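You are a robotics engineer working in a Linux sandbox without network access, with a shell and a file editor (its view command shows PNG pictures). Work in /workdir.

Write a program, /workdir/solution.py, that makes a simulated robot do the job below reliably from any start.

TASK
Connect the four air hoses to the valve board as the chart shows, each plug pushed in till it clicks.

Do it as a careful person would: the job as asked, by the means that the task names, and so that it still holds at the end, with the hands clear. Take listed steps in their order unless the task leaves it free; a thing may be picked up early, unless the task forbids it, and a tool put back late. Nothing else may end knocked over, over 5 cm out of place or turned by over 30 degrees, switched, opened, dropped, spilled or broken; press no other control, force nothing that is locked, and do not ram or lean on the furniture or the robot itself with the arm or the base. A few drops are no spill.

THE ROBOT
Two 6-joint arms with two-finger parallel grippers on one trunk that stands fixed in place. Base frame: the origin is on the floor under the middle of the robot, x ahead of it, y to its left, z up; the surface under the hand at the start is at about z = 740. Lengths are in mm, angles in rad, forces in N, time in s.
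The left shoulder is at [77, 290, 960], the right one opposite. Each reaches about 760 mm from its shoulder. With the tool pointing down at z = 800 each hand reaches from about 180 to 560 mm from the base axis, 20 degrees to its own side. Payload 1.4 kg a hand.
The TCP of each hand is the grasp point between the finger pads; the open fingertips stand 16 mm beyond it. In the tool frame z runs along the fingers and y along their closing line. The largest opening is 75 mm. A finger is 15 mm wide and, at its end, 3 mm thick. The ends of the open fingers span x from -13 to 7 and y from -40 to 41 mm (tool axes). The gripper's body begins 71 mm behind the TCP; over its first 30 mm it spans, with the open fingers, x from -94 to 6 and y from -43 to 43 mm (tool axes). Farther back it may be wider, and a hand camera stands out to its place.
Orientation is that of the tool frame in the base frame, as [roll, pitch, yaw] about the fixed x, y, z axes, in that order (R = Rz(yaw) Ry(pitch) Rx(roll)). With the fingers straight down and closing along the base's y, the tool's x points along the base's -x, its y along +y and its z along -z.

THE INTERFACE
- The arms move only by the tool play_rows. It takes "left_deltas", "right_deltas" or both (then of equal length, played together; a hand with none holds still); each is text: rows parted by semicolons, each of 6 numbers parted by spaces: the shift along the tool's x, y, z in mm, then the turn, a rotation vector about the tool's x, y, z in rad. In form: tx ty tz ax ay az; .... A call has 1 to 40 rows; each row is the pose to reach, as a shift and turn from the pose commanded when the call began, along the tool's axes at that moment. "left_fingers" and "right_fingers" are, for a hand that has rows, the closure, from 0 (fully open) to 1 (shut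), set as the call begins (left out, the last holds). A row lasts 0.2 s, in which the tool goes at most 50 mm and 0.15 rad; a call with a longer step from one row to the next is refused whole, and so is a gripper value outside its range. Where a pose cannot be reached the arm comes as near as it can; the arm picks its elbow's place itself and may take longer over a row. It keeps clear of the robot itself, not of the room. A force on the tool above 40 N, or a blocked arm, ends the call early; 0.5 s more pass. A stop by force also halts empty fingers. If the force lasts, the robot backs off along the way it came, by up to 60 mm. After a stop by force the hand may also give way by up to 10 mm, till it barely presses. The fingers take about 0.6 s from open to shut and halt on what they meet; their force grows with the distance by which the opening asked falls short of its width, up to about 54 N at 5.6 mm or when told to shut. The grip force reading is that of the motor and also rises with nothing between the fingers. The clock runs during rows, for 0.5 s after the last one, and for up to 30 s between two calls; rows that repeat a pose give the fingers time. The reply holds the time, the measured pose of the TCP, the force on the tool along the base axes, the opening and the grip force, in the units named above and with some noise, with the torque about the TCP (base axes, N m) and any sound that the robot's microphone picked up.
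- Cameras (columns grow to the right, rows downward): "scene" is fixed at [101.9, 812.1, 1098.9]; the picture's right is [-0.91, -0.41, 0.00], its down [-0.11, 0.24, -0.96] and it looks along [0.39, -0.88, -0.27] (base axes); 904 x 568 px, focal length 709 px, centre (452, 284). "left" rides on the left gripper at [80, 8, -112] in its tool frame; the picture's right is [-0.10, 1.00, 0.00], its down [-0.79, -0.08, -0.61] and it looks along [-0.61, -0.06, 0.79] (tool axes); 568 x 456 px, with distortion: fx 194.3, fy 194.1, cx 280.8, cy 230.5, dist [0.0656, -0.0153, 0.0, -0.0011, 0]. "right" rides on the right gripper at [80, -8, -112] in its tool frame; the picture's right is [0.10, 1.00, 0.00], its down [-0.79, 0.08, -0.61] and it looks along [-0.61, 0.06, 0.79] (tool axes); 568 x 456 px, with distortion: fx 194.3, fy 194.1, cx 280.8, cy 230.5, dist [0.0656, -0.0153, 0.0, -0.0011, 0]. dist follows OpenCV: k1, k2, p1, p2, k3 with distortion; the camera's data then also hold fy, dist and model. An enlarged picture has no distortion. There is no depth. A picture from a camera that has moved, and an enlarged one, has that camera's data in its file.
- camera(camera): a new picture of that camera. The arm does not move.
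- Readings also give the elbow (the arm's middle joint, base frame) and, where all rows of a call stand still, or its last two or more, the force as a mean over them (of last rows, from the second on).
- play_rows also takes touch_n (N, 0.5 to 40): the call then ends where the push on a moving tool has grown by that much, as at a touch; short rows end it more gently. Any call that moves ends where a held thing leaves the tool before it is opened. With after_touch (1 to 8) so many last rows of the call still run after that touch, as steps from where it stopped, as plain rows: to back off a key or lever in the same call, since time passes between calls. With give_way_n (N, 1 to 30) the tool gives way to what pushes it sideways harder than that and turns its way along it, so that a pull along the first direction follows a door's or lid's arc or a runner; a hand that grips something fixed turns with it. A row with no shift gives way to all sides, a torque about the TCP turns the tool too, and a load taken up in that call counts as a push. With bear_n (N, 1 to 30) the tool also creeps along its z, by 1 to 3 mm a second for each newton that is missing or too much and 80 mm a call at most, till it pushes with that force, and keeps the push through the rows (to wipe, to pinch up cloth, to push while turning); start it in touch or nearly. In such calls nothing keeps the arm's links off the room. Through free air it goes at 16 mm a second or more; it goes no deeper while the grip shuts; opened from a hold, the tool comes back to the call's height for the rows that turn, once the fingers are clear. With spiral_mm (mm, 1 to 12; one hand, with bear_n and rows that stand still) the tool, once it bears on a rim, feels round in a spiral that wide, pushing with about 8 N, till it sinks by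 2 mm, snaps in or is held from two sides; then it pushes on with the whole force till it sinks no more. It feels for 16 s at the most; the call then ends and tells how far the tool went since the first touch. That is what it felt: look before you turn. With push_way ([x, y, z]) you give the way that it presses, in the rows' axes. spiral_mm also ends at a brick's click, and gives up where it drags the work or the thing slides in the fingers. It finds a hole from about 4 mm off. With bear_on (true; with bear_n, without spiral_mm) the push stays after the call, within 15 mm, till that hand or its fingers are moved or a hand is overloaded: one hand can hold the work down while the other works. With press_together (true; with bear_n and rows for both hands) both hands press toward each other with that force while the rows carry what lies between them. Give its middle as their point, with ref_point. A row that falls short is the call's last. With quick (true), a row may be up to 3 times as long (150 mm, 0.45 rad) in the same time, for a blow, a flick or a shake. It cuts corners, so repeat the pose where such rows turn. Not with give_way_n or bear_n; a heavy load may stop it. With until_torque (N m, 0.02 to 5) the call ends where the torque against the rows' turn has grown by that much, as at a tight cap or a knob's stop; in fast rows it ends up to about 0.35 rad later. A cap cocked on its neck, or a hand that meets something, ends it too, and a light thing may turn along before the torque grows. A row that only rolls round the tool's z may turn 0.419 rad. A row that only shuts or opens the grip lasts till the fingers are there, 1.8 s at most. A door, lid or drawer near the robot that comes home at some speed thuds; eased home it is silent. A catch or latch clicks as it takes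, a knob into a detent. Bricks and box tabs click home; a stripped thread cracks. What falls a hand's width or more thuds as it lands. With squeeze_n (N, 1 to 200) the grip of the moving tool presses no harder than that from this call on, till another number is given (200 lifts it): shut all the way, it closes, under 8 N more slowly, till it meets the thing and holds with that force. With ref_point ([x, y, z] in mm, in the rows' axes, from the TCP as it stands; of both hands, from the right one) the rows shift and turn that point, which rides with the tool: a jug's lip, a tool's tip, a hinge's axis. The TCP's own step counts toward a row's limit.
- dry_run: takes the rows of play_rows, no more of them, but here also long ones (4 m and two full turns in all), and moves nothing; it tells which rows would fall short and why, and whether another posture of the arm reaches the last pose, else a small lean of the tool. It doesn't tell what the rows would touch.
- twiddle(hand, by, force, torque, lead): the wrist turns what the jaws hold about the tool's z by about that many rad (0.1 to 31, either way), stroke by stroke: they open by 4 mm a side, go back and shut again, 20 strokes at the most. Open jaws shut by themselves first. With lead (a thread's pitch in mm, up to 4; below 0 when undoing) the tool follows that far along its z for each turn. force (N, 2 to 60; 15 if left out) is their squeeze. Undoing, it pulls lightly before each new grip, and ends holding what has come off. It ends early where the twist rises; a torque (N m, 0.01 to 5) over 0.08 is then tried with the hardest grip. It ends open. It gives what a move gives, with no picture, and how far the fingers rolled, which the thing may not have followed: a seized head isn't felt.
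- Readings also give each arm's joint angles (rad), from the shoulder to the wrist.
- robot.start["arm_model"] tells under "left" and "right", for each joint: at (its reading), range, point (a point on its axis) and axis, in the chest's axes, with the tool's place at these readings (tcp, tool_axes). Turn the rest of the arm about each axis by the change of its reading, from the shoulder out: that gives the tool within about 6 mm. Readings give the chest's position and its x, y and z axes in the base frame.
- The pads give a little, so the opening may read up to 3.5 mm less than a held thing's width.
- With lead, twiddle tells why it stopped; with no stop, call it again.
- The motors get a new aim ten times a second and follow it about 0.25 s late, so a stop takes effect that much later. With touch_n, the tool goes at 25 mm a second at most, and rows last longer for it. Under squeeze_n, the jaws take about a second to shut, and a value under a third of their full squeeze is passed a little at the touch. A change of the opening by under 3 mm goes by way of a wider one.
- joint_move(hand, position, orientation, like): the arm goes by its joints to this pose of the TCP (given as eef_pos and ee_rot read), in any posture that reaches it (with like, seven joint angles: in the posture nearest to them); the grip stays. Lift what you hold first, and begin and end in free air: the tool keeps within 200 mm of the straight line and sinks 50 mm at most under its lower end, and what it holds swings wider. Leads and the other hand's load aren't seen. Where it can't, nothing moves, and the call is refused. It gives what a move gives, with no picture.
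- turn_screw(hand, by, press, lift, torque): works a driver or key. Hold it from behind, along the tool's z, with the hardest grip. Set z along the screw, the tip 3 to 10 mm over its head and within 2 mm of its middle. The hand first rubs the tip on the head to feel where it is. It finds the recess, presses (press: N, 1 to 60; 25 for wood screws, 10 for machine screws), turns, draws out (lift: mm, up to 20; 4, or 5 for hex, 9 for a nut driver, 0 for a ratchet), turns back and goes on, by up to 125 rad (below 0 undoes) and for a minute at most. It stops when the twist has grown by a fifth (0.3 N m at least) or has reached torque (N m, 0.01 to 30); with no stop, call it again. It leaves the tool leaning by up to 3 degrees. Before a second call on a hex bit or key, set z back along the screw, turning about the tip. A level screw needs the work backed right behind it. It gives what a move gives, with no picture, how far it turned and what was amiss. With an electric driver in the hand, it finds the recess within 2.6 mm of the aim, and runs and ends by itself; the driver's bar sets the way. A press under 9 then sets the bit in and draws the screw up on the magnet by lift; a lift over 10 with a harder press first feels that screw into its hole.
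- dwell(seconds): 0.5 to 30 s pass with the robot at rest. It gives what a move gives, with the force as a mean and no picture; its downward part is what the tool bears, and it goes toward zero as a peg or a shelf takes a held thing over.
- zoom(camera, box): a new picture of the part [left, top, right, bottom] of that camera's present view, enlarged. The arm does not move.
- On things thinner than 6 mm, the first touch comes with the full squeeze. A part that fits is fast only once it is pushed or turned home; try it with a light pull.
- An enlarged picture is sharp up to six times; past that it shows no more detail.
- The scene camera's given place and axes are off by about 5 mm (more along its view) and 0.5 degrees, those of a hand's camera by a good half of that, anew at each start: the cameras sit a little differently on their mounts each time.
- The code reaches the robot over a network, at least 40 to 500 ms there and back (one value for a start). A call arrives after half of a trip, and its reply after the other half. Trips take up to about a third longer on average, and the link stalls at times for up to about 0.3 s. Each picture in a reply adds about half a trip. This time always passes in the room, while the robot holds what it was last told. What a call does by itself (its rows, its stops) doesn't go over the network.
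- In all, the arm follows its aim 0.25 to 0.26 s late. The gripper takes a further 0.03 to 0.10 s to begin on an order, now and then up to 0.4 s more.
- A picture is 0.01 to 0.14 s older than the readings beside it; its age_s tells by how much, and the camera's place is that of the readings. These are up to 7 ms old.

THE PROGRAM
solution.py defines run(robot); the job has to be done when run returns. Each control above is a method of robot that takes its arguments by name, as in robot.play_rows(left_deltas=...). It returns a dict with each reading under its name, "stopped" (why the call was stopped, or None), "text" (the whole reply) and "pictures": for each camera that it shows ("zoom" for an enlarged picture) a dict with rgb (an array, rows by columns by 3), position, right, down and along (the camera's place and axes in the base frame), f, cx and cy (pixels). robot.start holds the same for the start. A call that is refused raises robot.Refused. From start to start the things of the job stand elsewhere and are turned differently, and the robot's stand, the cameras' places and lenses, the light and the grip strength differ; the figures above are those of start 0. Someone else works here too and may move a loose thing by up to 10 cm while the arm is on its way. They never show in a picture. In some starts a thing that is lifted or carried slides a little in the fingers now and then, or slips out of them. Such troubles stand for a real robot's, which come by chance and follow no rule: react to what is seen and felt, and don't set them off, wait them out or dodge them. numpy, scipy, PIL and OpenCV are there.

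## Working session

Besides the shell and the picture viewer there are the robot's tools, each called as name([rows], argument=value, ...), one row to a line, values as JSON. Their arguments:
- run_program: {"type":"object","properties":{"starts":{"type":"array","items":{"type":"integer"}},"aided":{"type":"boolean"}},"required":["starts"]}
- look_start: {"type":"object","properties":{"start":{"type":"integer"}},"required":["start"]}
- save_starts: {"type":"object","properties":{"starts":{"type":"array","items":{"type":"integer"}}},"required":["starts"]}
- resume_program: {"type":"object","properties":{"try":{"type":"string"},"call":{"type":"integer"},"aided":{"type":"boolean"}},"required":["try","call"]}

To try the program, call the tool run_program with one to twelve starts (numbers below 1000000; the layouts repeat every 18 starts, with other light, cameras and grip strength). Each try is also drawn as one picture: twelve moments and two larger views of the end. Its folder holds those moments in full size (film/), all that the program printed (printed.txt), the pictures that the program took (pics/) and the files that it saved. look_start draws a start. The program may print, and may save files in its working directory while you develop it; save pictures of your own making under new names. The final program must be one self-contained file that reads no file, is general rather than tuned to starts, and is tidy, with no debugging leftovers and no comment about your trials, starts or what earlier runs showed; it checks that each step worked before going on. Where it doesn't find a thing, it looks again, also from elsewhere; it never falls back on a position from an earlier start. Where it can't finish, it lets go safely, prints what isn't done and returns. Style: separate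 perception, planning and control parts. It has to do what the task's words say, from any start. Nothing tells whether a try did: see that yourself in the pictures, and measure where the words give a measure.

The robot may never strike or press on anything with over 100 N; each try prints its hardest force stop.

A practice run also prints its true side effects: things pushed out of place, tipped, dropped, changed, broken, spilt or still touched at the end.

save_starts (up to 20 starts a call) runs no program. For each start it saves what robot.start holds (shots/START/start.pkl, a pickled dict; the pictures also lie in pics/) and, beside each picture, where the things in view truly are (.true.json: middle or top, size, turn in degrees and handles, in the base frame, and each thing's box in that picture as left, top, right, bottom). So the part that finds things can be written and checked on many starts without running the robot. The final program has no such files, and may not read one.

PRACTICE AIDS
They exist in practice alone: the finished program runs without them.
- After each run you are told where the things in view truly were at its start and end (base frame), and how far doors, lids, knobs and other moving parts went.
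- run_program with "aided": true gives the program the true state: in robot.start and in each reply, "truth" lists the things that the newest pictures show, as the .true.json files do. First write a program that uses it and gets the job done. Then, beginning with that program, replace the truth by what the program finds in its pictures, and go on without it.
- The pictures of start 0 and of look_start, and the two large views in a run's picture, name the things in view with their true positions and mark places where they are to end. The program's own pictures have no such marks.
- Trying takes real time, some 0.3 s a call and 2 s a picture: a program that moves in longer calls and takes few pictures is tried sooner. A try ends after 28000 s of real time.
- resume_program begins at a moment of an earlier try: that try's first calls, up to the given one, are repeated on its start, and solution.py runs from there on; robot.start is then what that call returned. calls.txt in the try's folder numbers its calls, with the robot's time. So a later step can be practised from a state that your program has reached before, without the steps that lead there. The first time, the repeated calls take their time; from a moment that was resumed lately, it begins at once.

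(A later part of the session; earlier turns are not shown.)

```bash
cd /workdir/runs/012_start18; wc dbg.txt; head -230 dbg.txt | cut -c1-220
```

```text
  975 11684 62123 dbg.txt
46 >> Chart: C1 red, C2 blue, 1A blue, 1B red, 2A yellow, 2B green, L1 green, L2 yellow
52 PLUGS r(-172,114,95;2.5) r(-141,-224,-85;1.7) y(-125,-27,-91;2.6) y(-119,307,87;0.4) g(-65,-151,-94;1.7) g(-38,188,86;1.5) b(-84,85,90;2.5) b(-70,-252,-89;1.7) cpu 7 real 68
52 STEP right green [-38. 188.   7.] port 2B place None grip [35. -8.  0.] cost 2.3
57   pick [-37.4 189.6   5.7] [-0.7 -1.1] h 85 q 0.61 grip [35. -8.  0.] cost 0.3
59   down [ 0.8 -0.2  1.3] [ 0.1 -0.2 -0.1] F [-7.2, -7.3, 3.5] gap 26.8 0.7
60   shut [2.3 1.4 1.1] [ 0.4 -0.2  0.1] F [-6.4, -6.4, 2.7] gap 15.2 53.9
64   held [ 1.9  0.6 13.7] change [3.6 0.6 0.2] [ 0.4 -2.1  0.4] q 0.67
64   mouth [  0.  -76.2  45.8] [ 0.  -1.2  0.8] 10.89587258968071
65     tip [-3.1  0.1 -0.2] F [-4.3, -2.7, 1.5]
66     tip [-0.5  0.2 -0.7] F [-4.7, -2.0, 0.0]
67     tip [ 2.  -0.4 -1.3] F [-5.0, -2.0, -0.2]
68     tip [ 3.  -0.1 -2. ] F [-4.8, -2.6, 0.3]
69     tip [ 4.1 -0.9 -0.7] F [-6.4, -1.4, -0.6]
71   held [ 1.9  0.6 13.8] change [ 0.  0. -0.] [ 0.2  0.  -0.4] q 0.65
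71   mouth [  0.  -74.   46.5] [0.  1.  1.5] 11.089709500269255
72     tip [-3.2  0.3 -0. ] F [-4.4, -2.3, 0.1]
73     tip [-1.2 -2.3 -1.3] F [-3.4, -2.6, 0.1]
74     tip [ 1.8 -0.4 -1. ] F [-4.5, -2.0, -0.1]
75     tip [ 2.8 -0.2 -2.1] F [-5.5, -2.3, 0.8]
76     tip [ 4.5 -0.7 -1. ] F [-4.9, 0.6, 0.9]
78   held [ 1.9  0.7 13.7] change [-0.1  0.   0. ] [-0.9  0.  -0.1] q 0.67
78   mouth [  0.  -73.7  46.4] [0.  1.3 2.9] 11.308028743741229
81     tip [-3.1  0.4  0.2] F [2.7, 3.7, -1.2]
82     tip [-0.9 -0.8 -1.6] F [-4.9, -2.4, 1.1]
83     tip [ 2.1  0.8 -0.9] F [-4.9, -2.6, 0.9]
84     tip [ 2.6  0.5 -1.9] F [-5.2, -2.4, 0.4]
85     tip [ 4.1 -0.  -1.3] F [-3.5, 0.1, -0.7]
87   held [ 1.7  0.7 14. ] change [ 0.3  0.  -0.1] [ 1.9 -0.1 -0.2] q 0.72
87   mouth [  0.  -73.8  46.2] [ 0.   1.2 -0.3] 10.909587450780464
95     tip [-4.6  0.4 -0.5] F [3.0, 1.0, -1.0]
96     tip [-0.3  0.4 -1. ] F [-5.2, -2.0, 0.7]
97     tip [ 2.9  2.  -1.3] F [-5.1, -3.2, 1.3]
98     tip [ 2.9  0.3 -2.4] F [-4.7, -1.3, -0.6]
99     tip [ 4.5  0.  -1.3] F [-7.4, -2.3, -0.7]
101   held [ 1.8  0.7 13.9] change [-0.1 -0.  -0. ] [-0.3  0.1 -0.3] q 0.63
101   mouth [  0.  -74.   46.4] [0.  2.5 1.4] 11.227395473692363
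103     tip [-3.8  0.1  0.2] F [0.0, 2.1, -2.8]
104     tip [-2.6  0.6 -0. ] F [-4.4, -2.8, 0.0]
105     tip [ 0.6  1.4 -0.4] F [-4.0, -1.9, 0.4]
106     tip [ 2.7  1.2 -0.5] F [-4.2, -2.6, 0.8]
107     tip [4.  0.9 0.6] F [-5.7, 0.4, 0.5]
109   held [ 2.   0.7 13.7] change [-0.3  0.1  0.2] [-0.8 -0.   0.1] q 0.70
109   mouth [  0.  -74.   46.1] [ 0.  -0.5  1.1] 10.849397137148324
113     tip [-4.9 -0.1 -0.5] F [2.9, 3.0, -0.2]
114     tip [0.5 0.6 0.8] F [-3.8, -3.4, 0.2]
115     tip [ 1.9  1.1 -0.3] F [-4.4, -3.0, 0.2]
116     tip [ 3.1  0.5 -1.1] F [-6.1, -3.1, -0.1]
117     tip [ 6.7 -1.2  1.4] F [-4.5, -0.5, -1.4]
118     push 7.5 [-3.5 -0.2  0.3] [-0.  -0.3 -0.5] F [-9.5, -1.5, -1.5]
119     push 10.0 [-0.1 -0.5  0.4] [ 0.3 -0.8 -0.7] F [-10.8, -2.1, -1.8]
120     push 12.5 [ 1.  -0.7  0.9] [ 0.4 -1.  -0.9] F [-13.3, -2.7, -2.2]
121     push 15.0 [ 2.4 -1.   1.5] [ 0.4 -1.3 -0.9] F [-15.5, -1.4, -3.2]
122   TEXT stopped in row 1 (right hand): the arm was blocked; the commanded pose is now the measured one
122     push 17.5 [-0.4  0.3 -0.3] [ 0.4 -0.7 -0.5] F [-1.9, -0.5, 1.1]
125   held [ 1.3  0.8 14.7] change [ 1.1  0.  -0.5] [1.6 0.2 0.1] q 0.63
125   mouth [  0.  -74.2  45.9] [0.  0.8 0.9] 12.141960149326115
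133     tip [-2.4 -0.7  0.8] F [1.2, 1.2, 1.1]
134     tip [ 1.  -2.8  0.1] F [-4.8, -2.4, 0.7]
135     tip [ 4.3 -2.3  1.1] F [-4.1, -2.2, 1.1]
136     tip [ 5.2 -1.9  0. ] F [-4.9, -1.9, 0.4]
137     tip [ 7.3 -2.3  1.1] F [-4.1, -0.3, -1.5]
138     push 7.5 [-2.4 -0.6  0.4] [ 0.4 -0.8 -0.7] F [-9.2, -0.3, -1.6]
139     push 10.0 [ 1.  -0.8  0.8] [ 0.7 -1.2 -1. ] F [-10.2, -1.0, -3.2]
140     push 12.5 [ 2.3 -1.   1.1] [ 0.7 -1.4 -0.9] F [-12.7, 0.4, -4.7]
141     push 15.0 [ 3.4 -1.3  1.8] [ 0.8 -1.6 -1. ] F [-14.1, 0.4, -5.0]
142   TEXT stopped in row 1 (right hand): the arm was blocked; the commanded pose is now the measured one
142     push 17.5 [ 0.8 -0.1 -0.1] [ 0.8 -1.2 -0.6] F [-0.6, 0.6, 1.8]
145   held [ 1.5  0.7 14.3] change [-0.4 -0.1  0.2] [ 1.   0.8 -0.5] q 0.72
145   mouth [  0.  -73.9  46.2] [0.  1.1 1.2] 12.304712612466114
151     tip [-3.5 -0.2  0.2] F [2.0, 2.3, -0.1]
152     tip [ 1.7 -0.7  1.5] F [-4.6, -1.5, -0.2]
153     tip [ 3.8 -1.9  1.2] F [-4.4, -2.9, 0.9]
154     tip [ 5.1 -2.4 -0.1] F [-5.8, -2.4, 0.4]
155     tip [ 6.9 -2.9  1.1] F [-2.1, -0.4, -1.8]
156     push 7.5 [-3.  -0.5  0.5] [ 0.4 -0.4 -0.7] F [-8.0, 0.1, -2.8]
157     push 10.0 [ 0.5 -1.   0.8] [ 0.7 -0.8 -0.8] F [-10.7, -1.5, -3.5]
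158     push 12.5 [ 1.3 -1.   1.1] [ 0.7 -1.  -0.9] F [-11.8, -2.6, -3.5]
159   TEXT stopped in row 1 (right hand): the arm was blocked; the commanded pose is now the measured one
159     push 15.0 [-0.8  0.5 -0.5] [ 0.7 -0.5 -0.5] F [-0.2, 0.0, 0.7]
160 >> Setback: the green plug doesn't click into 2B.
171 PLUGS r(-174,114,95;2.5) r(-142,-224,-84;1.2) y(-127,-26,-91;2.6) y(-121,313,90;0.7) g(-96,-74,1;2.5) g(-48,-227,-17;1.8) b(-85,86,91;2.5) b(-70,-252,-89;1.7) cpu 15 real 279
171 STEP right green [ -48. -227.    7.] port L1 place None grip [35.  0.  0.] cost 1.9
176   pick [ -48.7 -228.9    9.3] [-1.1  4.9] h -18 q 0.89 grip [35.  0.  8.] cost 0.2
180   down [-1.1 -2.2 -2.2] [-0.2  0.4 -0.1] F [-1.3, 0.2, 7.5] gap 29.2 0.0
181   shut [ 1.4 -1.2 -2.1] [ 0.2 -0.3 -0. ] F [-1.0, 1.2, 3.8] gap 15.6 54.3
185   held [-1.9  0.5 11.5] change [ 5.3  0.5 -0.6] [-1.7  4.3 -0.4] q 0.67
185   mouth [   0.  -144.9   45.7] [ 0.  -0.9  0.7] 14.227467053612108
193     tip [-3.4 -1.1 -0. ] F [3.0, 0.7, 0.8]
194     tip [ 0.4 -2.  -0.4] F [-4.5, -0.7, 0.7]
195     tip [ 1.1 -2.3 -1.1] F [-4.6, -1.9, 1.4]
196     tip [ 1.3 -2.6 -2.7] F [-5.7, -1.0, 1.1]
197     tip [ 2.7 -3.1 -1.4] F [-5.6, 0.2, -0.9]
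199   held [-3.7  0.8 14.4] change [ 3.2  0.4 -1.1] [ 1.  -2.6  0.4] q 0.72
199   mouth [   0.  -143.    46.4] [0.  1.  1.4] 17.597859877452535
201     tip [-3.7  0.5 -0.6] F [-1.3, -1.3, 1.9]
202     tip [-0.5 -0.2 -0.4] F [-4.0, -1.0, 1.9]
203     tip [3.8 0.  0.4] F [-4.6, -2.3, 0.5]
204     tip [ 5.9 -1.6 -0.3] F [-3.9, -0.9, 1.4]
205     tip [ 7.9 -2.4  1.3] F [-3.3, 0.7, -2.6]
206     push 7.5 [-2.8 -0.6  0.2] [ 0.5 -0.4 -0.7] F [-8.8, 0.5, -2.2]
207     push 10.0 [-0.5 -0.7  0.7] [ 0.7 -0.8 -0.8] F [-9.7, -0.8, -2.2]
208     push 12.5 [ 2.  -0.7  1.1] [ 0.8 -1.3 -0.8] F [-11.5, -1.0, -3.7]
209   TEXT stopped in row 1 (right hand): the arm was blocked; the commanded pose is now the measured one
209     push 15.0 [-0.2  0.2 -0.7] [ 0.8 -0.8 -0.5] F [-1.4, 0.9, -0.2]
212   held [-4.1  0.8 15.1] change [ 0.7  0.1 -0.3] [-0.2 -0.7 -0.2] q 0.74
212   mouth [   0.  -142.7   46. ] [0.  1.3 1. ] 18.30071487554829
215     tip [-3.2 -0.7  0.3] F [2.2, 1.5, 0.4]
216     tip [-0.6  0.1  0.8] F [-4.7, -2.4, 0.7]
217     tip [ 1.7  0.  -0.2] F [-4.2, -1.0, 1.3]
218     tip [ 5.6 -0.7 -0.1] F [-4.4, -1.4, 1.2]
219     tip [ 8.  -2.4  1.9] F [-4.2, 0.0, -1.9]
220     push 7.5 [-2.7 -0.8  0.2] [ 0.1 -0.7 -0.6] F [-8.1, -0.2, -3.6]
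221     push 10.0 [-1.5 -1.1  0.5] [ 0.3 -0.9 -0.7] F [-9.7, -0.1, -3.5]
222     push 12.5 [ 0.5 -1.4  1.2] [ 0.4 -1.2 -0.8] F [-12.1, -0.2, -5.2]
223   TEXT stopped in row 1 (right hand): the arm was blocked; the commanded pose is now the measured one
223     push 15.0 [ 0.1 -0.1 -0.7] [ 0.7 -1.1 -0.5] F [-1.5, 1.0, 1.4]
226   held [-2.2  0.6 12. ] change [-3.3 -0.3  1.4] [ 0.1  3.  -0. ] q 0.74
226   mouth [   0. -143.   46.] [0. 1. 1.] 14.878417190129284
230     tip [-3.9  0.6  0.2] F [-2.1, -2.0, -0.3]
231     tip [0.2 0.  0.8] F [-2.7, -2.5, 1.8]
232     tip [ 1.6  0.3 -0.2] F [-4.8, -1.7, 1.3]
233     tip [ 1.9  0.7 -1.6] F [-5.1, -0.9, -0.5]
234     tip [ 3.2 -0.2 -0.6] F [-6.7, 1.1, -0.9]
236   held [-3.4  0.8 13.9] change [ 2.   0.2 -0.7] [ 0.5 -1.6  0.3] q 0.74
236   mouth [   0.  -143.    46.2] [0.  1.  1.2] 16.98429525512973
238     tip [-3.7 -0.5  0.4] F [-3.6, -1.7, 1.4]
239     tip [ 0.1  1.1 -0.1] F [-4.3, -1.8, 0.5]
240     tip [ 2.1 -0.1 -0.8] F [-4.3, -2.0, 1.0]
241     tip [ 3.8  0.7 -1.5] F [-5.3, -1.0, 0.9]
242     tip [5.3 0.2 0.2] F [-5.5, 0.2, -0.8]
243     push 7.5 [-6.6 -0.5  0.4] [-0.2 -0.2 -0.3] F [-11.5, -0.5, 0.6]
244     push 10.0 [-5.7 -0.6  0.7] [-0.2 -0.3 -0.4] F [-14.7, -0.9, -0.3]
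245     push 12.5 [-4.9 -1.1  1.2] [-0.2 -0.4 -0.5] F [-16.6, -2.3, -0.3]
246     push 15.0 [-4.2 -1.2  1.6] [-0.2 -0.5 -0.5] F [-18.5, -1.6, -0.6]
247   TEXT stopped in row 1 (right hand): the arm was blocked; the commanded pose is now the measured one
247     push 17.5 [-8.  -0.1 -0.6] [-0.3  0.3  0. ] F [-0.6, 0.3, 0.2]
248 >> Setback: the green plug doesn't click into L1.
259 PLUGS r(-174,113,95;2.5) r(-142,-225,-86;1.7) y(-127,-26,-91;2.2) y(-121,307,87;0.4) g(-99,-58,7;3.1) g(-91,-151,6;1.8) b(-85,104,108;2.5) b(-71,-228,-95;1.7) cpu 21 real 429
259 STEP left blue [ -71. -228.    7.] port C2 place None grip [42.  0.  0.] cost 5.1
264   pick [ -72.3 -233.5    6. ] [-1.2 -1.3] h -94 q 0.93 grip [42.  0.  0.] cost 0.2
272   down [ 4.1 -5.8  9.7] [-1.1 -0.6  0. ] F [-0.3, -0.9, 2.9] gap 26.6 0.2
273   shut [  4.5 -11.2  15.4] [-2.5 -0.6 -0.3] F [-0.4, 0.7, 2.8] gap 0.0 41.8
273 >> Setback: the fingers missed the blue plug.
276   TEXT left hand out of reach, approached as far as the arm can: row 1 (row 1: the arm is stretched; short by 16.0 mm and 0.017 rad)
284 PLUGS r(-173,113,95;2.5) r(-141,-224,-86;1.7) y(-126,-26,-90;2.1) y(-121,308,87;0.5) g(-98,-58,7;1.9) g(-91,-151,7;1.6) b(-84,104,106;2.5) b(-60,-231,-92;1.7) cpu 24 real 462
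284 STEP left green [-98. -58.   7.] port 2B place None grip [ 35. -16.   0.] cost 5.1
289   pick [-96.8 -58.3   6.8] [-0.7 -0.4] h 6 q 0.89 grip [35.  0.  0.] cost 0.0
293   down [-1.2 -0.3  1.4] [-0.2 -0.2 -0.1] F [-0.7, 0.2, 3.5] gap 26.4 0.1
294   shut [-1.  -0.1  1.3] [-0.  -0.4 -0.3] F [-0.6, 0.6, 5.3] gap 15.6 54.1
298   held [ 1.  -0.2 14. ] change [ 1.9 -0.2 -0.8] [ 0.9 -1.6 -0.5] q 0.74
298   mouth [  0.  -73.1  45.7] [0.  1.9 0.7] 12.030813123460034
306     tip [-4.7 -1.1 -0.5] F [-3.6, 4.4, -0.1]
307     tip [-2.   1.4 -0.3] F [-4.6, 5.5, -0.1]
308     tip [ 3.1 -0.7  2.7] F [-4.8, 4.6, -0.4]
309     tip [ 3.5 -0.9  2.6] F [-4.9, 3.4, 1.6]
310     tip [5.  0.2 3.4] F [-4.8, 1.8, 0.3]
312   held [ 1.2 -0.2 13.6] change [-0.4 -0.   0.2] [0.3 0.5 0.1] q 0.72
312   mouth [  0.  -75.8  47.2] [ 0.  -0.8  2.2] 12.245938435357065
315     tip [-3.   0.1  0. ] F [-3.6, 4.8, 0.7]
316     tip [-1.7 -0.7  0.1] F [-5.6, 5.3, -0.3]
317     tip [ 1.4 -0.4  0.1] F [-4.5, 6.1, 0.7]
318     tip [ 3.  -0.4  0.2] F [-5.5, 4.8, 1.0]
319     tip [4.5 0.6 1.1] F [-5.9, 1.8, 0.5]
321   held [ 1.3 -0.2 13.4] change [-0.2  0.   0.1] [0.6 0.1 0.3] q 0.74
321   mouth [  0.  -75.8  47.1] [ 0.  -0.8  3.6] 12.29286661331237
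325     tip [-3.1 -0.1  0.4] F [-4.4, 5.8, 0.5]
326     tip [-0.6 -0.6  0.8] F [-4.5, 6.1, -0.5]
327     tip [ 2.  -0.9  1.2] F [-5.1, 5.7, -0.4]
328     tip [ 2.5 -1.2  0.8] F [-6.0, 4.8, 0.9]
329     tip [4.4 0.3 1.7] F [-6.8, 1.6, 0.1]
331   held [ 1.  -0.2 14. ] change [ 0.6 -0.1 -0.3] [-0.2 -0.2 -0.4] q 0.72
331   mouth [  0.  -75.9  46.9] [ 0.  -0.9  0.4] 12.264712388045737
335     tip [-4.3 -0.7  0.5] F [-1.5, 3.3, -0.9]
336     tip [ 1.3 -1.7  1.1] F [-4.3, 5.1, 0.2]
337     tip [ 2.3 -0.6  0.5] F [-3.9, 6.4, 0.5]
338     tip [ 3.1 -1.8 -0.5] F [-4.9, 5.6, 0.8]
339     tip [ 4.9 -0.1  0.8] F [-4.5, -1.0, -0.1]
341   held [ 1.2 -0.2 13.7] change [-0.3  0.   0.2] [-0.1  0.4  0.2] q 0.74
341   mouth [  0.  -75.8  46.9] [0.  0.7 1.9] 12.49466944081161
345     tip [-4.6  0.1 -0.7] F [1.6, -3.2, 0.1]
346     tip [-3.8 -0.5 -0.8] F [-4.6, 5.3, 1.0]
347     tip [ 1.   0.3 -0.2] F [-4.2, 5.3, 0.2]
348     tip [ 3.4 -0.5 -0.9] F [-4.5, 6.4, 0.1]
349     tip [5.6 1.7 0.5] F [-4.5, -0.5, -1.3]
350     push 7.5 [-2.6  1.6 -0.2] [-0.2 -0.1  0.5] F [-8.4, 1.4, -2.0]
351     push 10.0 [0.5 2.3 0.1] [-0.6 -0.5  0.7] F [-11.1, 2.5, -4.2]
352     push 12.5 [1.7 3.1 0.3] [-0.5 -0.7  0.8] F [-12.5, 2.9, -3.1]
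353     push 15.0 [3.1 4.  0.5] [-0.5 -0.7  1.1] F [-14.6, 5.6, -2.3]
354     push 17.5 [4.5 4.9 1. ] [-0.6 -1.   1.3] F [-16.1, 3.2, -2.6]
355     push 20.0 [6.6 5.6 1.2] [-0.6 -1.2  1.5] F [-18.9, 6.1, -3.3]
356   TEXT heard: snap
356     push 22.5 [10.6  6.3  1.4] [-0.8 -1.6  1.7] F [-25.0, 6.1, -1.9]
360 >> The green hose has clicked into 2B.
367 PLUGS r(-173,114,95;2.6) r(-141,-224,-86;1.7) y(-128,-25,-93;2.1) y(-121,309,89;0.4) g(-91,-151,6;1.7) b(-85,103,106;2.5) b(-60,-231,-91;1.7) cpu 30 real 593
367 STEP right blue [ -60. -231.    7.] port 1A place None grip [35.  0.  8.] cost 5.6
372   pick [ -57.8 -234.9    6.3] [-0.  -0.6] h -90 q 0.91 grip [28.  0.  0.] cost 0.2
374   down [1.4 1.4 0.8] [ 0.  -0.2  0.1] F [0.4, 1.2, 5.8] gap 26.6 0.1
375   shut [1.5 1.4 0.7] [ 0.2 -0.2  0.1] F [0.5, 1.8, 7.2] gap 15.6 53.7
379   held [ 0.9  0.6 11.3] change [0.8 0.6 0.5] [-0.2 -1.  -0.1] q 0.65
379   mouth [ 0.  74.3 45.7] [ 0.  -0.7  0.7] 6.399696121225176
387     tip [-3.7 -1.7  0.5] F [1.5, 1.3, -0.7]
388     tip [ 2.5  1.8 -0.4] F [-7.5, -6.7, 0.9]
389     tip [ 1.9 -0.7 -0.2] F [1.7, 3.7, -0.4]
390     tip [ 3.6  0.2 -0.1] F [-6.4, -6.4, 0.5]
391     tip [ 7.  -0.9  1. ] F [-3.1, 2.0, -2.5]
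392     push 7.5 [ 0.  -0.5 -0.2] [-0.2 -0.4 -0.6] F [-14.2, -5.8, -2.7]
393     push 10.0 [ 1.  -1.2 -0. ] [-0.1 -0.6 -0.7] F [-13.8, -2.9, -3.9]
394     push 12.5 [ 2.5 -1.3  0.2] [-0.1 -0.7 -0.9] F [-17.3, -5.5, -3.7]
395     push 15.0 [ 3.9 -1.8  0.6] [ 0.  -0.8 -1. ] F [-17.9, -2.5, -3.7]
396     push 17.5 [ 7.4 -2.4  0.7] [ 0.2 -1.2 -1.1] F [-19.5, -3.2, -2.7]
397   TEXT stopped in row 1 (right hand): the arm was blocked (hand on something outside); the commanded pose is now the measured one
397     push 20.0 [ 2.1  0.2 -0.4] [ 0.2 -0.6 -0.3] F [-3.6, -2.9, 2.2]
400   held [ 1.6 -0.2 10. ] change [-1.3 -0.8  0.8] [-3.2  2.2 -4.5] q 0.54
400   mouth [ 0.  76.8 46.5] [0.  1.8 1.5] 5.6366513860247345
408     tip [ 9.  -2.4  1.1] F [4.4, -0.4, -9.2]
409     tip [ 8.5 -2.5 -0.7] F [-3.0, -6.3, -1.2]
410     tip [ 8.7 -2.5 -0.1] F [0.0, -2.1, -3.1]
411     tip [ 8.8 -2.7 -1. ] F [-3.6, -6.3, -0.2]
412     tip [13.3 -6.4  0.2] F [-3.5, 1.5, -0.6]
413     push 7.5 [ 2.5 -0.7 -0. ] [-0.5 -1.1 -1.4] F [-9.3, -0.2, -0.2]
414     push 10.0 [ 3.3 -1.1  0.2] [-0.6 -1.2 -1.4] F [-9.2, 2.2, -0.7]
415     push 12.5 [ 4.  -1.6  0.7] [-0.6 -1.3 -1.4] F [-10.5, 4.4, -0.8]
416   TEXT heard: snap | stopped in row 1 (right hand): the arm was blocked; the commanded pose is now the measured one
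416     push 15.0 [ 0.3  0.6 -0.5] [-0.6 -0.8 -0.7] F [-1.1, -0.8, 0.2]
420 >> The blue hose has clicked into 1A.
427 PLUGS r(-172,112,95;2.6) r(-141,-225,-85;1.7) y(-128,-25,-92;2.6) y(-121,313,91;0.7) g(-116,-155,-63;1.7) b(-82,201,81;1.5) cpu 35 real 705
427 STEP left blue [-82. 201.   7.] port C2 place None grip [35.  0.  0.] cost 4.3
432   pick [-80.5 201.5   6.5] [-0.6 -0. ] h 78 q 0.91 grip [35.  0.  0.] cost 0.0
437   down [ 2.9 -3.1  1.5] [-0.3 -0.2  0.1] F [-0.5, -0.7, 4.5] gap 26.8 0.0
438   shut [ 3.  -3.3  1.5] [-0.  -0.4 -0. ] F [-0.6, 0.7, 4.5] gap 15.6 54.5
```

View /workdir/runs/012_start18/film.png

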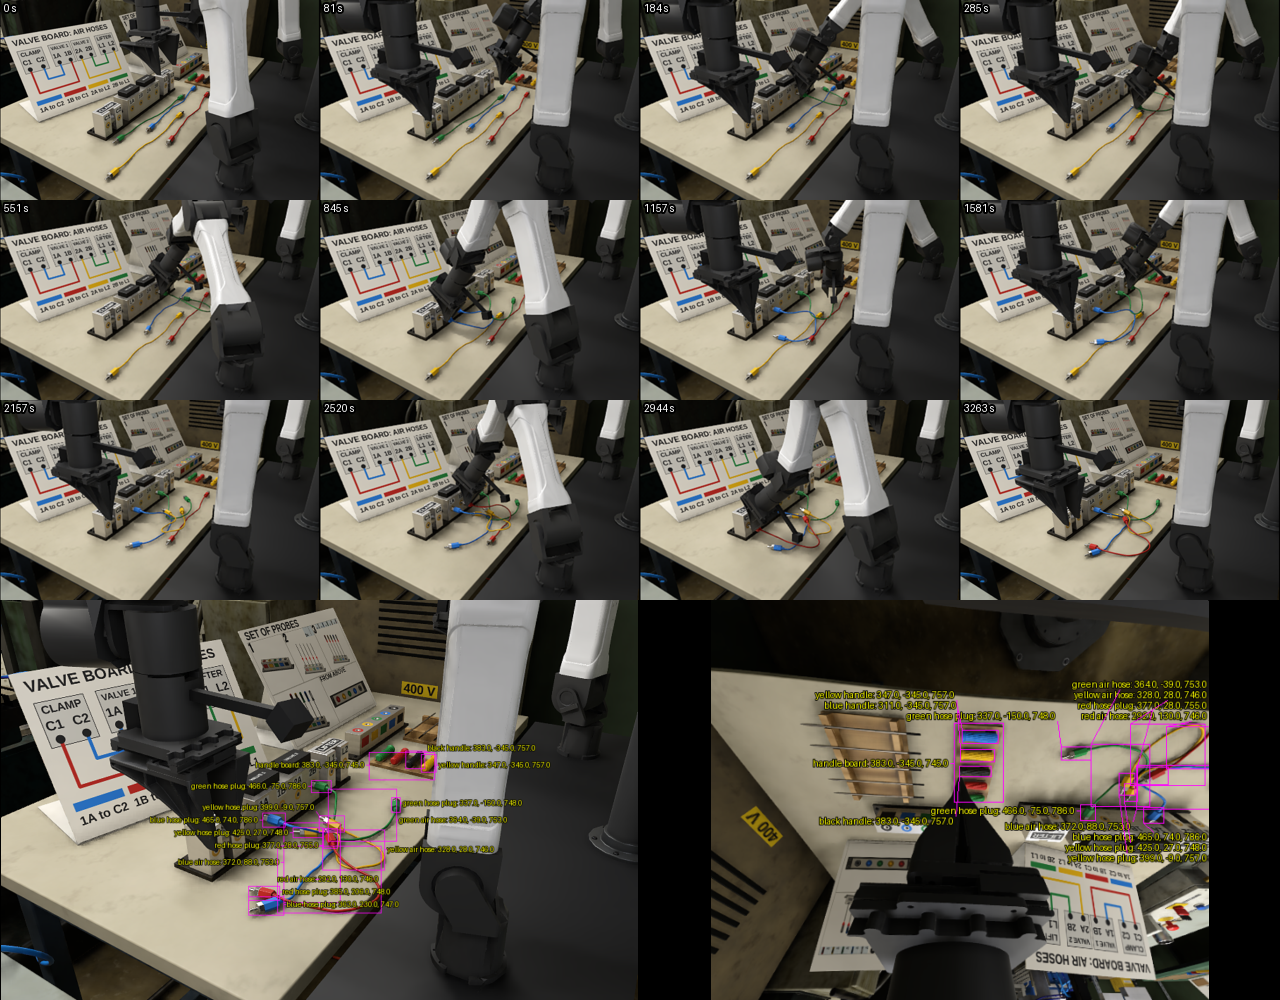

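```bash
cd /workdir/runs/012_start18; sed -n 230,975p dbg.txt | grep -v "^[0-9]*     tip" | cut -c1-200 | head -220
```

```text
438   shut [ 3.  -3.3  1.5] [-0.  -0.4 -0. ] F [-0.6, 0.7, 4.5] gap 15.6 54.5
442   held [-0.1 -0.  13.3] change [ 0.8 -0.   0.5] [-0.5 -0.3  0.2] q 0.76
442   mouth [  0.  145.4  45.6] [0.  1.4 0.6] 13.433588980029766
456   held [-0.6 -0.1 14.2] change [ 0.9 -0.1 -0.4] [-0.3 -0.8 -0.4] q 0.74
456   mouth [  0.  143.4  46.5] [ 0.  -0.6  1.5] 13.866407896603254
470   held [-0.9 -0.1 14.6] change [ 0.5 -0.  -0.2] [-0.  -0.5  0. ] q 0.74
470   mouth [  0.  143.2  46.3] [ 0.  -0.8  2.8] 14.298207515398213
484   held [-0.7 -0.1 14.3] change [-0.4  0.   0.2] [-0.4  0.3 -0.1] q 0.74
484   mouth [  0.  143.2  46.4] [ 0.  -0.8 -0.1] 13.747596759500185
492   held [-0.5 -0.1 14. ] change [-0.4  0.   0.2] [-0.   0.3  0. ] q 0.74
492   mouth [  0.  143.   46.3] [0.  0.5 1.3] 13.642708190570117
506   held [-0.5 -0.1 13.9] change [-0.  0.  0.] [ 0.2  0.1 -0.1] q 0.74
506   mouth [  0.  143.2  46.5] [ 0.  -2.3  1.5] 13.689589845487971
515   held [-0.7 -0.1 14.2] change [ 0.3 -0.  -0.1] [ 0.1 -0.3  0.1] q 0.74
515   mouth [  0.  143.1  46.4] [ 0.  -0.9  4.4] 14.240859013627157
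529   held [-0.6 -0.1 14. ] change [-0.2  0.   0.1] [-0.1  0.1 -0.1] q 0.74
529   mouth [  0.  143.1  46.3] [ 0.  -0.9 -1.7] 13.61234926603594
534 >> Setback: the blue plug doesn't go into C2.
545 PLUGS r(-174,113,96;2.6) r(-142,-224,-86;1.7) y(-128,-24,-92;1.2) y(-121,309,88;0.5) g(-121,-149,-67;1.8) b(-95,160,27;1.5) cpu 39 real 892
545 STEP left blue [-95. 160.   7.] port C2 place None grip [35.  0.  0.] cost 4.8
550   pick [-92.8 163.    6.4] [0.4 0.2] h 27 q 0.91 grip [35.  0.  0.] cost 0.0
553   down [ 0.4 -2.4  1.7] [-0.1  0.1 -0.4] F [-2.6, 0.1, 6.7] gap 26.4 0.6
554   shut [ 0.8 -2.5  1.7] [ 0.1 -0.1 -0.4] F [-2.1, 1.0, 7.4] gap 15.6 54.1
558   held [ 2.7 -0.2 12.5] change [ 0.1 -0.2 -0.2] [ 0.8 -1.1 -0.4] q 0.74
558   mouth [  0.  145.7  45.5] [0.  1.7 0.5] 10.033084716788817
569     push 7.5 [-2.   0.6  0.6] [ 0.5 -0.2  0.3] F [-9.9, 2.9, -2.1]
570     push 10.0 [-0.9  1.2  1.2] [ 0.6 -0.4  0.4] F [-11.9, 3.6, -1.9]
571     push 12.5 [0.3 1.6 1.5] [ 0.6 -0.5  0.5] F [-14.6, 3.2, -2.4]
572   TEXT stopped in row 1 (left hand): the arm was blocked; the commanded pose is now the measured one
572     push 15.0 [-2.1 -0.7 -0.4] [0.3 0.1 0.2] F [-1.3, -1.7, 2.2]
575   held [ 3.3 -0.1 11.5] change [-1.   0.1  0.5] [-0.1  1.1 -0.4] q 0.74
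575   mouth [  0.  143.   46.2] [ 0.  -1.   1.2] 9.789263131900917
589   held [ 3.  -0.1 12. ] change [ 0.5 -0.  -0.3] [ 0.  -0.8  0.3] q 0.76
589   mouth [  0.  143.3  46.5] [ 0.  -0.7  1.5] 9.904427739463253
603   held [ 2.9 -0.2 12.2] change [ 0.1 -0.  -0.1] [-0.  -0.2 -0. ] q 0.78
603   mouth [  0.  143.2  46.6] [ 0.  -0.8  3.1] 10.18291413168141
613   held [ 2.7 -0.2 12.5] change [ 0.3 -0.  -0.1] [ 0.6  0.  -0. ] q 0.76
613   mouth [  0.  143.2  46.5] [ 0.  -0.8 -0. ] 10.022630250838368
622     push 7.5 [-4.4  0.9  0.2] [-0.1 -0.3  0.4] F [-10.1, 1.1, -1.7]
623     push 10.0 [-1.3  1.2  0.8] [-0.2 -0.7  0.3] F [-9.6, -0.5, -2.9]
624   TEXT stopped in row 1 (left hand): the arm was blocked; the commanded pose is now the measured one
624     push 12.5 [-3.4 -1.1 -0.8] [-0.6 -0.1  0.2] F [-0.4, -0.5, 0.6]
627   held [ 2.9 -0.1 12.1] change [-0.4  0.1  0.2] [-0.3  0.4  0. ] q 0.78
627   mouth [  0.  142.9  46.2] [ 0.  -1.1  1.2] 10.073775041092224
638     push 7.5 [-4.8  1.1  0.1] [0.4 0.  0.4] F [-8.4, 0.0, -0.4]
639     push 10.0 [-2.   1.4  0.9] [ 0.  -0.4  0.5] F [-9.8, -1.0, -3.9]
640   TEXT stopped in row 1 (left hand): the arm was blocked; the commanded pose is now the measured one
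640     push 12.5 [-3.7 -1.4 -1. ] [-0.3  0.1  0.2] F [0.0, -1.4, -0.3]
641 >> Setback: the blue plug doesn't click into C2.
652 PLUGS r(-174,114,95;2.4) r(-141,-224,-86;1.6) y(-128,-23,-92;1.3) y(-121,309,87;0.4) g(-121,-149,-66;1.7) b(-97,153,10;0.7) cpu 43 real 1059
652 STEP right green [-121. -149.    8.] port L1 place None grip [35.  0.  0.] cost 5.4
657   pick [-118.2 -151.7    6.2] [-1.6 -1. ] h -65 q 0.72 grip [35.  0.  0.] cost 0.0
665   down [5.1 2.1 0.7] [ 0.4 -0.2 -0.6] F [0.0, 2.2, 6.4] gap 26.4 0.1
666   shut [4.7 1.6 0.6] [ 0.2 -0.  -0.2] F [-0.7, 0.8, 7.0] gap 15.6 53.5
670   held [ 1.4  0.6 11. ] change [1.2 0.6 0.7] [-2.8 -0.7 -0. ] q 0.72
670   mouth [   0.  -145.1   46. ] [ 0.  -1.1  1. ] 10.599002748124748
684   held [ 1.4  0.7 11. ] change [-0.   0.1 -0. ] [ 0.5 -0.7  0.2] q 0.74
684   mouth [   0.  -142.7   46.3] [0.  1.3 1.3] 10.109718914852534
698   held [ 1.8  0.6 10.2] change [-0.8 -0.1  0.4] [-0.6  0.8 -0.4] q 0.72
698   mouth [   0.  -143.3   46.4] [0.  0.7 2.9] 9.920709164323155
712   held [ 1.7  0.6 10.5] change [ 0.2 -0.  -0.1] [-0.2  0.1  0.1] q 0.74
712   mouth [   0.  -143.1   46.2] [ 0.   0.9 -0.3] 10.149289929478416
726   held [ 1.7  0.6 10.5] change [-0.  0. -0.] [-0.  -0.1 -0.2] q 0.72
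726   mouth [   0.  -142.8   46.1] [0.  2.7 1.1] 10.037873521173825
740   held [ 1.7  0.6 10.6] change [ 0.1 -0.  -0. ] [-0.1  0.2  0.1] q 0.72
740   mouth [   0.  -142.6   46.2] [ 0.  -0.1  1.2] 10.271907066275547
753     push 7.5 [-0.8 -0.5  0.5] [-0.1  0.1 -0.5] F [-14.8, -0.4, 1.0]
754     push 10.0 [ 0.1 -0.4  0.7] [ 0.2 -0.  -0.5] F [-16.1, -0.6, 0.8]
755     push 12.5 [ 1.1 -0.5  1.3] [ 0.1 -0.1 -0.6] F [-15.4, 0.6, -0.5]
756   TEXT stopped in row 1 (right hand): the arm was blocked; the commanded pose is now the measured one
756     push 15.0 [-1.4  0.7 -0.4] [ 0.3  0.4 -0.2] F [-1.8, 0.5, 0.3]
759   held [ 1.9  0.6 10.1] change [-0.5 -0.   0.2] [ 0.1 -0.1  0.2] q 0.72
759   mouth [   0.  -143.    46.1] [0.  1.  1.1] 9.764204928477302
773   held [ 1.7  0.6 10.6] change [ 0.4  0.  -0.3] [-0.2 -0.1 -0.1] q 0.72
773   mouth [   0.  -143.1   46.2] [0.  0.9 1.2] 10.084926992802206
782   held [ 1.6  0.6 10.7] change [ 0.2  0.  -0.1] [ 0.  -0.1 -0.1] q 0.74
782   mouth [   0.  -143.    46.2] [0.  1.  2.7] 10.28435440651842
796   held [ 1.5  0.6 10.9] change [ 0.2  0.1 -0.1] [ 0.1 -0.3  0.3] q 0.74
796   mouth [   0.  -142.8   46.3] [ 0.   1.2 -0.2] 10.273191975577918
804   held [ 1.6  0.6 10.8] change [-0.2 -0.   0.1] [-0.6  0.3 -0.3] q 0.72
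804   mouth [   0.  -142.9   46.3] [0.  2.6 1.3] 10.174677192968572
818   held [ 1.6  0.6 10.7] change [-0. -0.  0.] [0.  0.1 0.3] q 0.74
818   mouth [   0.  -142.9   46.3] [ 0.  -0.4  1.3] 10.272119364136131
827   held [ 1.7  0.6 10.4] change [-0.3  0.   0.1] [0.3 0.  0. ] q 0.74
827   mouth [   0.  -142.9   46.3] [0.  1.1 4.3] 10.426078690430142
836   held [ 1.4  0.7 11. ] change [ 0.6  0.  -0.3] [-0.1 -0.1 -0.1] q 0.74
836   mouth [   0.  -142.7   46.3] [ 0.   1.3 -1.7] 10.492931781855152
848 >> Setback: the green plug doesn't go into L1.
859 PLUGS r(-174,113,95;2.5) r(-142,-224,-86;1.7) y(-127,-24,-93;1.7) y(-121,314,90;0.8) g(-97,-143,-23;1.7) b(-103,171,40;1.6) cpu 52 real 1384
859 STEP right green [ -97. -143.    7.] port L1 place None grip [28.  0.  0.] cost 6.1
864   pick [ -94.1 -142.8    7.2] [0.1 0. ] h -22 q 0.85 grip [35.  0.  8.] cost 1.2
867   down [ 0.4 -0.7 -0.1] [-0.1  0.1 -0.1] F [-1.5, -1.2, 8.3] gap 29.2 0.0
868   shut [ 1.8  0.1 -0.2] [-0.1 -0.3 -0.2] F [-2.2, -1.1, 7.1] gap 15.6 54.0
872   held [ 0.4  0.7 12.3] change [ 4.1  0.7 -0.6] [ 0.6 -0.9 -0.6] q 0.70
872   mouth [   0.  -145.2   46. ] [ 0.  -1.2  1. ] 11.916295076219212
879     push 7.5 [-3.9 -0.6  0.1] [-0.1 -0.6 -0.4] F [-9.1, -0.4, -2.8]
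880     push 10.0 [-0.6 -0.8  0.6] [ 0.1 -1.1 -0.5] F [-10.5, -1.1, -4.9]
881     push 12.5 [ 1.1 -1.   0.8] [ 0.1 -1.3 -0.7] F [-13.8, -0.3, -3.0]
882   TEXT stopped in row 1 (right hand): the arm was blocked; the commanded pose is now the measured one
882     push 15.0 [-1.2  0.1 -0.7] [ 0.2 -0.8 -0.4] F [-1.8, 0.6, 1.9]
885   held [ 0.7  0.6 11.6] change [-0.7 -0.1  0.3] [-1.3  1.  -0.1] q 0.70
885   mouth [   0.  -142.9   45.9] [0.  1.1 0.9] 11.860242550991451
893   held [ 0.6  0.7 12. ] change [ 0.4  0.1 -0.2] [ 1.2 -0.4  0.8] q 0.67
893   mouth [   0.  -142.8   46.2] [0.  1.2 1.2] 12.088773852432901
905     push 7.5 [-4.2 -0.3  0.3] [-0.3 -0.8 -0.5] F [-9.1, -0.2, -2.8]
906     push 10.0 [-0.9 -0.6  0.5] [ 0.1 -1.1 -0.7] F [-8.9, -0.5, -3.8]
907     push 12.5 [ 0.5 -0.7  1.1] [ 0.1 -1.3 -0.8] F [-14.4, -0.8, -3.6]
908   TEXT stopped in row 1 (right hand): the arm was blocked; the commanded pose is now the measured one
908     push 15.0 [-1.2  0.2 -0.2] [ 0.1 -0.9 -0.5] F [-2.0, 0.5, 3.0]
911   held [ 0.4  0.7 12.2] change [ 0.2  0.  -0.1] [-0.8  0.2 -0.5] q 0.70
911   mouth [   0.  -143.1   46.1] [0.  0.9 1.1] 12.39342504069868
925   held [ 0.5  0.7 12.1] change [-0.1  0.   0. ] [ 1.6 -0.2  0.7] q 0.67
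925   mouth [   0.  -143.    46.4] [0.  1.  1.4] 12.179935181402726
936   held [ 0.9  0.6 11.5] change [-0.6 -0.1  0.3] [-1.3  0.7 -0.8] q 0.67
936   mouth [   0.  -143.    46.5] [0. 1. 3.] 12.122073447147388
944     push 7.5 [-4.4 -0.6  0.3] [-0.1 -0.2 -0.5] F [-10.5, -0.6, -2.1]
945     push 10.0 [-1.1 -0.7  0.7] [ 0.4 -0.7 -0.6] F [-10.7, -0.2, -2.0]
946     push 12.5 [-0.1 -1.   1.2] [ 0.4 -0.9 -0.7] F [-12.6, 0.1, -4.0]
947   TEXT stopped in row 1 (right hand): the arm was blocked; the commanded pose is now the measured one
947     push 15.0 [-2.   0.2 -0.6] [ 0.5 -0.5 -0.4] F [-0.7, 0.8, 1.3]
948 >> Setback: the green plug doesn't click into L1.
959 PLUGS r(-173,113,94;2.5) r(-141,-225,-85;1.7) y(-127,-25,-91;1.0) y(-121,309,89;0.4) g(-96,-147,-24;1.7) b(-103,171,40;1.6) cpu 59 real 1549
959 STEP left yellow [-121.  309.    7.] port 2A place None grip [35.  0.  0.] cost 5.9
964   pick [-119.6  318.     6.2] [-1.  -0.8] h 89 q 0.91 grip [35.  0.  0.] cost 0.0
972   down [-4.7 -0.7  2.1] [-0.2  0.2  0.7] F [0.6, -2.6, 7.4] gap 26.4 0.1
973   shut [-2.6 -0.7  2. ] [-0.  -0.2  0.8] F [-1.6, -2.1, 8.0] gap 15.6 54.6
977   held [ 1.  -0.2 13.9] change [ 2.  -0.2 -0.1] [ 0.4 -2.1  0.3] q 0.76
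977   mouth [  0.  -23.2  45.5] [0.  1.8 0.5] 11.56902647429956
990     push 7.5 [-3.4  1.1  0.2] [-0.5  0.4  0.8] F [-9.0, 1.5, -3.5]
991     push 10.0 [-2.1  1.9  0.5] [-0.5  0.2  0.9] F [-11.0, 2.3, -4.2]
992     push 12.5 [1.1 2.7 0.8] [-0.8 -0.2  1.3] F [-13.9, 2.1, -4.6]
993     push 15.0 [2.6 3.4 1.5] [-0.8 -0.4  1.5] F [-16.5, 3.5, -4.5]
994   TEXT stopped in row 1 (left hand): the arm was blocked; the commanded pose is now the measured one
994     push 17.5 [-1.  -1.3 -0.7] [-1.2  0.2  0.8] F [-1.1, 0.3, 1.7]
997   held [ 1.6 -0.1 12.9] change [-1.   0.1  0.5] [ 1.   1.4 -0.2] q 0.67
997   mouth [  0.  -26.6  47. ] [ 0.  -1.6  2. ] 11.721151600802289
1011   held [ 0.9 -0.1 14.1] change [ 1.3 -0.1 -0.6] [-0.8 -1.3 -0.1] q 0.74
1011   mouth [  0.  -25.4  46.9] [ 0.  -0.4  1.9] 12.1789004400387
1025   held [ 1.1 -0.2 13.7] change [-0.4 -0.   0.2] [-0.3  0.3 -0.2] q 0.74
1025   mouth [  0.  -25.8  46.8] [ 0.  -0.8  3.3] 12.233887965237097
1034     push 7.5 [-3.1  1.2  0.3] [0.1 0.  0.2] F [-8.8, -0.9, -2.3]
1035     push 10.0 [0.4 1.8 0.6] [-0.1 -0.4  0.5] F [-11.2, -0.6, -2.2]
1036     push 12.5 [1.3 2.7 1.2] [-0.1 -0.6  0.6] F [-11.3, -0.3, -3.7]
1037     push 15.0 [3.2 3.4 1.5] [-0.2 -0.8  0.8] F [-13.3, 0.9, -3.4]
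1038   TEXT stopped in row 1 (left hand): the arm was blocked; the commanded pose is now the measured one
1038     push 17.5 [-0.9 -1.4 -0.5] [-0.5 -0.2  0.2] F [-1.1, -1.8, -0.2]
1041   held [ 1.1 -0.1 13.7] change [-0.  0.  0.] [ 1.5  1.  -0.3] q 0.70
1041   mouth [  0.  -26.8  46.9] [ 0.  -1.8  1.9] 12.542706593910749
1054     push 7.5 [-0.4  1.   0.4] [-0.1 -0.2  0.6] F [-8.6, -1.3, -1.3]
1055     push 10.0 [0.6 1.8 0.9] [ 0.  -0.3  0.5] F [-11.7, 0.9, -4.2]
1056     push 12.5 [1.7 2.4 1. ] [-0.  -0.5  0.6] F [-12.6, 1.7, -2.9]
1057     push 15.0 [2.7 3.3 1.4] [-0.1 -0.8  0.8] F [-13.8, -0.6, -4.2]
1058   TEXT stopped in row 1 (left hand): the arm was blocked; the commanded pose is now the measured one
1058     push 17.5 [-1.  -1.6 -0.6] [-0.5 -0.1  0.1] F [0.1, -1.1, 1.5]
1059 >> Setback: the yellow plug doesn't click into 2A.
1070 PLUGS r(-173,113,94;2.5) r(-141,-224,-86;1.7) y(-114,-47,-43;2.2) y(-77,-15,-14;2.2) g(-96,-146,-33;1.6) b(-97,183,45;1.5) cpu 64 real 1740
1070 STEP right yellow [-114.  -47.    7.] port L2 place None grip [35.  0.  0.] cost 4.4
1075   pick [-109.5  -48.4    6.3] [-0.7 -1.1] h -44 q 0.89 grip [35.  0.  0.] cost 0.0
1083   down [ 7.4  5.5 14.6] [ 0.5 -0.6  0.1] F [-3.3, 0.4, 11.0] gap 26.6 0.4
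1084   shut [10.   5.5  0.6] [-0.  -1.1  0.3] F [-1.2, 1.9, 6.1] gap 0.0 41.7
1084 >> Setback: the fingers missed the yellow plug.
1094 PLUGS r(-174,114,95;3.4) r(-141,-225,-86;1.7) y(-116,-51,-53;1.9) y(-45,21,13;1.1) g(-96,-145,-41;1.6) b(-97,184,42;1.5) cpu 67 real 1769
1094 STEP left yellow [-45.  21.   7.] port 2A place None grip [35.  0. -8.] cost 6.3
1099   pick [-47.2  22.6  12.9] [-17.9  17.2] h 9 q 0.96 grip [35.  0.  0.] cost 0.0
1107   down [ 0.3  2.5 -4.7] [0.4 0.3 0.1] F [0.3, 0.2, 5.5] gap 25.8 0.0
1108   shut [ 1.   1.1 -4.9] [0.1 0.  0.2] F [-1.1, 0.8, 4.9] gap 14.4 54.4
1112   held [ 1.6 -0.   3.9] change [-2.3 -0.   0.9] [37.5 14.9 -5.8] q 0.70
1112   mouth [  0.  -23.2  45.7] [0.  1.8 0.7] 5.776503818136749
1126   held [ 1.4 -0.4  2.5] change [-0.9  0.4  1.1] [ 0.  -5.7  1.3] q 0.59
1126   mouth [  0.  -25.   47.3] [ 0.  -0.   2.3] 4.8980597035906985
1140   held [1.7 0.  3.7] change [ 0.6 -0.3 -1.1] [-1.8  6.4 -1.2] q 0.76
1140   mouth [  0.  -25.3  47. ] [ 0.  -0.3  3.5] 5.624198275373178
1154   held [2.4 0.5 3.3] change [-0.8  0.2 -0.6] [-0.5  3.8  0.3] q 0.70
1154   mouth [  0.  -26.3  47.4] [ 0.  -1.3  0.9] 4.349788441067975
1163   held [ 1.2 -0.3  3.7] change [ 1.  -0.2  1.1] [ 0.2 -7.  -0.2] q 0.57
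1163   mouth None [0.  1.5 0. ] 5.826928507026103
1171   held [ 1.6 -0.2  3.9] change [-0.2 -0.2 -0.4] [-0.9  2.9 -1. ] q 0.74
1171   mouth [  0.  -25.1  47.2] [ 0.  -1.6  2.2] 5.628634144060271
1185   held [2.7 0.5 2.9] change [-1.5  0.3 -0.6] [-0.   3.7  0.9] q 0.70
1185   mouth None [0 0 3] 3.927171666899138
1193   held [ 0.9 -0.9  5.8] change [ 3.4 -1.4  0.6] [-1.1 -4.5 -5.2] q 0.78
1193   mouth [  0.  -27.1  46.9] [ 0.  -2.1 -1.1] 6.8862234071388535
1203 >> Setback: the yellow plug doesn't go into 2A.
1214 PLUGS r(-173,113,94;2.4) r(-141,-224,-86;1.7) y(-88,-16,-14;2.9) y(-118,-54,-46;2.2) g(-95,-148,-36;0.9) b(-98,190,52;1.2) cpu 73 real 1970
1214 STEP right yellow [-118.  -54.    7.] port L2 place None grip [28.  0.  0.] cost 5.7
1219   pick [-114.8  -53.8    6.5] [-0.7 -0.9] h -47 q 0.91 grip [35.  0.  8.] cost 1.2
1227   down [ 9.1  4.4 14.4] [ 0.5 -1.3 -0.3] F [-2.0, -0.5, 10.3] gap 29.6 0.7
1228   shut [9.8 4.1 0.6] [ 0.2 -1.3 -0.3] F [-0.2, 0.9, 3.9] gap 0.0 41.6
1228 >> Setback: the fingers missed the yellow plug.
1238 PLUGS r(-173,113,94;3.3) r(-141,-225,-86;1.7) y(-87,-15,-18;3.0) y(-120,-59,-57;2.4) g(-96,-149,-36;1.7) b(-97,188,52;1.4) cpu 76 real 1997
1238 STEP right red [-173.  113.    7.] port 1B place None grip [35.  0.  0.] cost 6.4
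1243   pick [-173.9  114.3    6.8] [-0.9 -1.8] h 94 q 0.54 grip [35.  8.  0.] cost 0.3
1251   down [12.3  7.4 11.1] [ 1.3 -1.  -0.7] F [2.4, -1.6, 7.7] gap 26.8 0.1
1252   shut [8.6 9.4 6.3] [ 2.2  0.1 -0.5] F [0.6, 0.7, 2.5] gap 0.0 41.6
1252 >> Setback: the fingers missed the red plug.
1262 PLUGS r(-174,115,95;2.4) r(-141,-223,-86;1.6) y(-88,-14,-18;3.0) y(-121,-58,-57;2.4) g(-97,-148,-36;1.6) b(-98,188,52;1.2) cpu 79 real 2022
1262 STEP left yellow [-121.  -58.    7.] port 2A place None grip [35.  0.  0.] cost 6.4
1267   pick [-118.4  -58.5    5.9] [-1.7 -1. ] h -57 q 0.91 grip [35.  0.  0.] cost 0.0
1269   down [-1.2 -0.4  1.9] [ 0.2  0.2 -0.1] F [-1.6, 3.0, 9.4] gap 26.8 0.2
1270   shut [-0.4 -2.   1.6] [-0.3  0.1 -0.1] F [-0.9, 1.4, 6.3] gap 15.6 54.0
1274   held [ 2.8 -0.1 12.2] change [ 1.8 -0.1 -0.1] [-1.  -1.9 -0.9] q 0.76
1274   mouth [  0.  -23.1  45.6] [0.  1.9 0.6] 9.138439323819174
1282     push 7.5 [-3.3  1.4  0.3] [-0.3 -0.2  0.6] F [-8.1, 0.4, -3.4]
1283     push 10.0 [-0.   1.9  0.7] [-0.7 -0.5  0.8] F [-10.7, 2.1, -3.9]
1284     push 12.5 [1.5 2.5 1.1] [-0.7 -0.8  0.9] F [-12.1, 0.9, -3.4]
1285     push 15.0 [2.6 3.3 1.3] [-0.7 -0.9  1. ] F [-13.9, -0.1, -4.0]
1286   TEXT stopped in row 1 (left hand): the arm was blocked; the commanded pose is now the measured one
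1286     push 17.5 [-0.9 -1.5 -0.7] [-1.1 -0.4  0.3] F [0.2, 0.1, 0.4]
1289   held [ 2.7 -0.1 12.4] change [ 0.2 -0.  -0.1] [-0.2 -0.   0.2] q 0.76
1289   mouth [  0.  -25.6  46.6] [ 0.  -0.6  1.6] 9.523754695473064
1297   held [ 2.8 -0.1 12.3] change [-0.1 -0.   0.1] [0.1 0.  0. ] q 0.76
1297   mouth [  0.  -25.8  47.1] [ 0.  -0.8  2.1] 9.55472920463844
1303     push 7.5 [-2.2  1.1  0.2] [-0.4 -0.2  0.6] F [-6.2, -0.4, -4.1]
1304     push 10.0 [0.1 1.8 0.3] [-0.5 -0.4  0.8] F [-11.1, 0.6, -3.9]
1305     push 12.5 [1.4 2.7 0.9] [-0.5 -0.6  1. ] F [-12.4, 1.3, -4.6]
1306     push 15.0 [2.9 3.4 1.3] [-0.5 -0.8  1. ] F [-15.0, 0.8, -3.8]
1307   TEXT stopped in row 1 (left hand): the arm was blocked; the commanded pose is now the measured one
1307     push 17.5 [-0.9 -1.7 -0.5] [-0.9 -0.2  0.4] F [-0.6, -1.1, 2.1]
1310   held [ 3.5  0.1 11.1] change [-1.2  0.2  0.6] [-2.7  1.4  0.9] q 0.65
1310   mouth [  0.  -26.9  46.8] [ 0.  -1.9  1.8] 9.214087436854468
```

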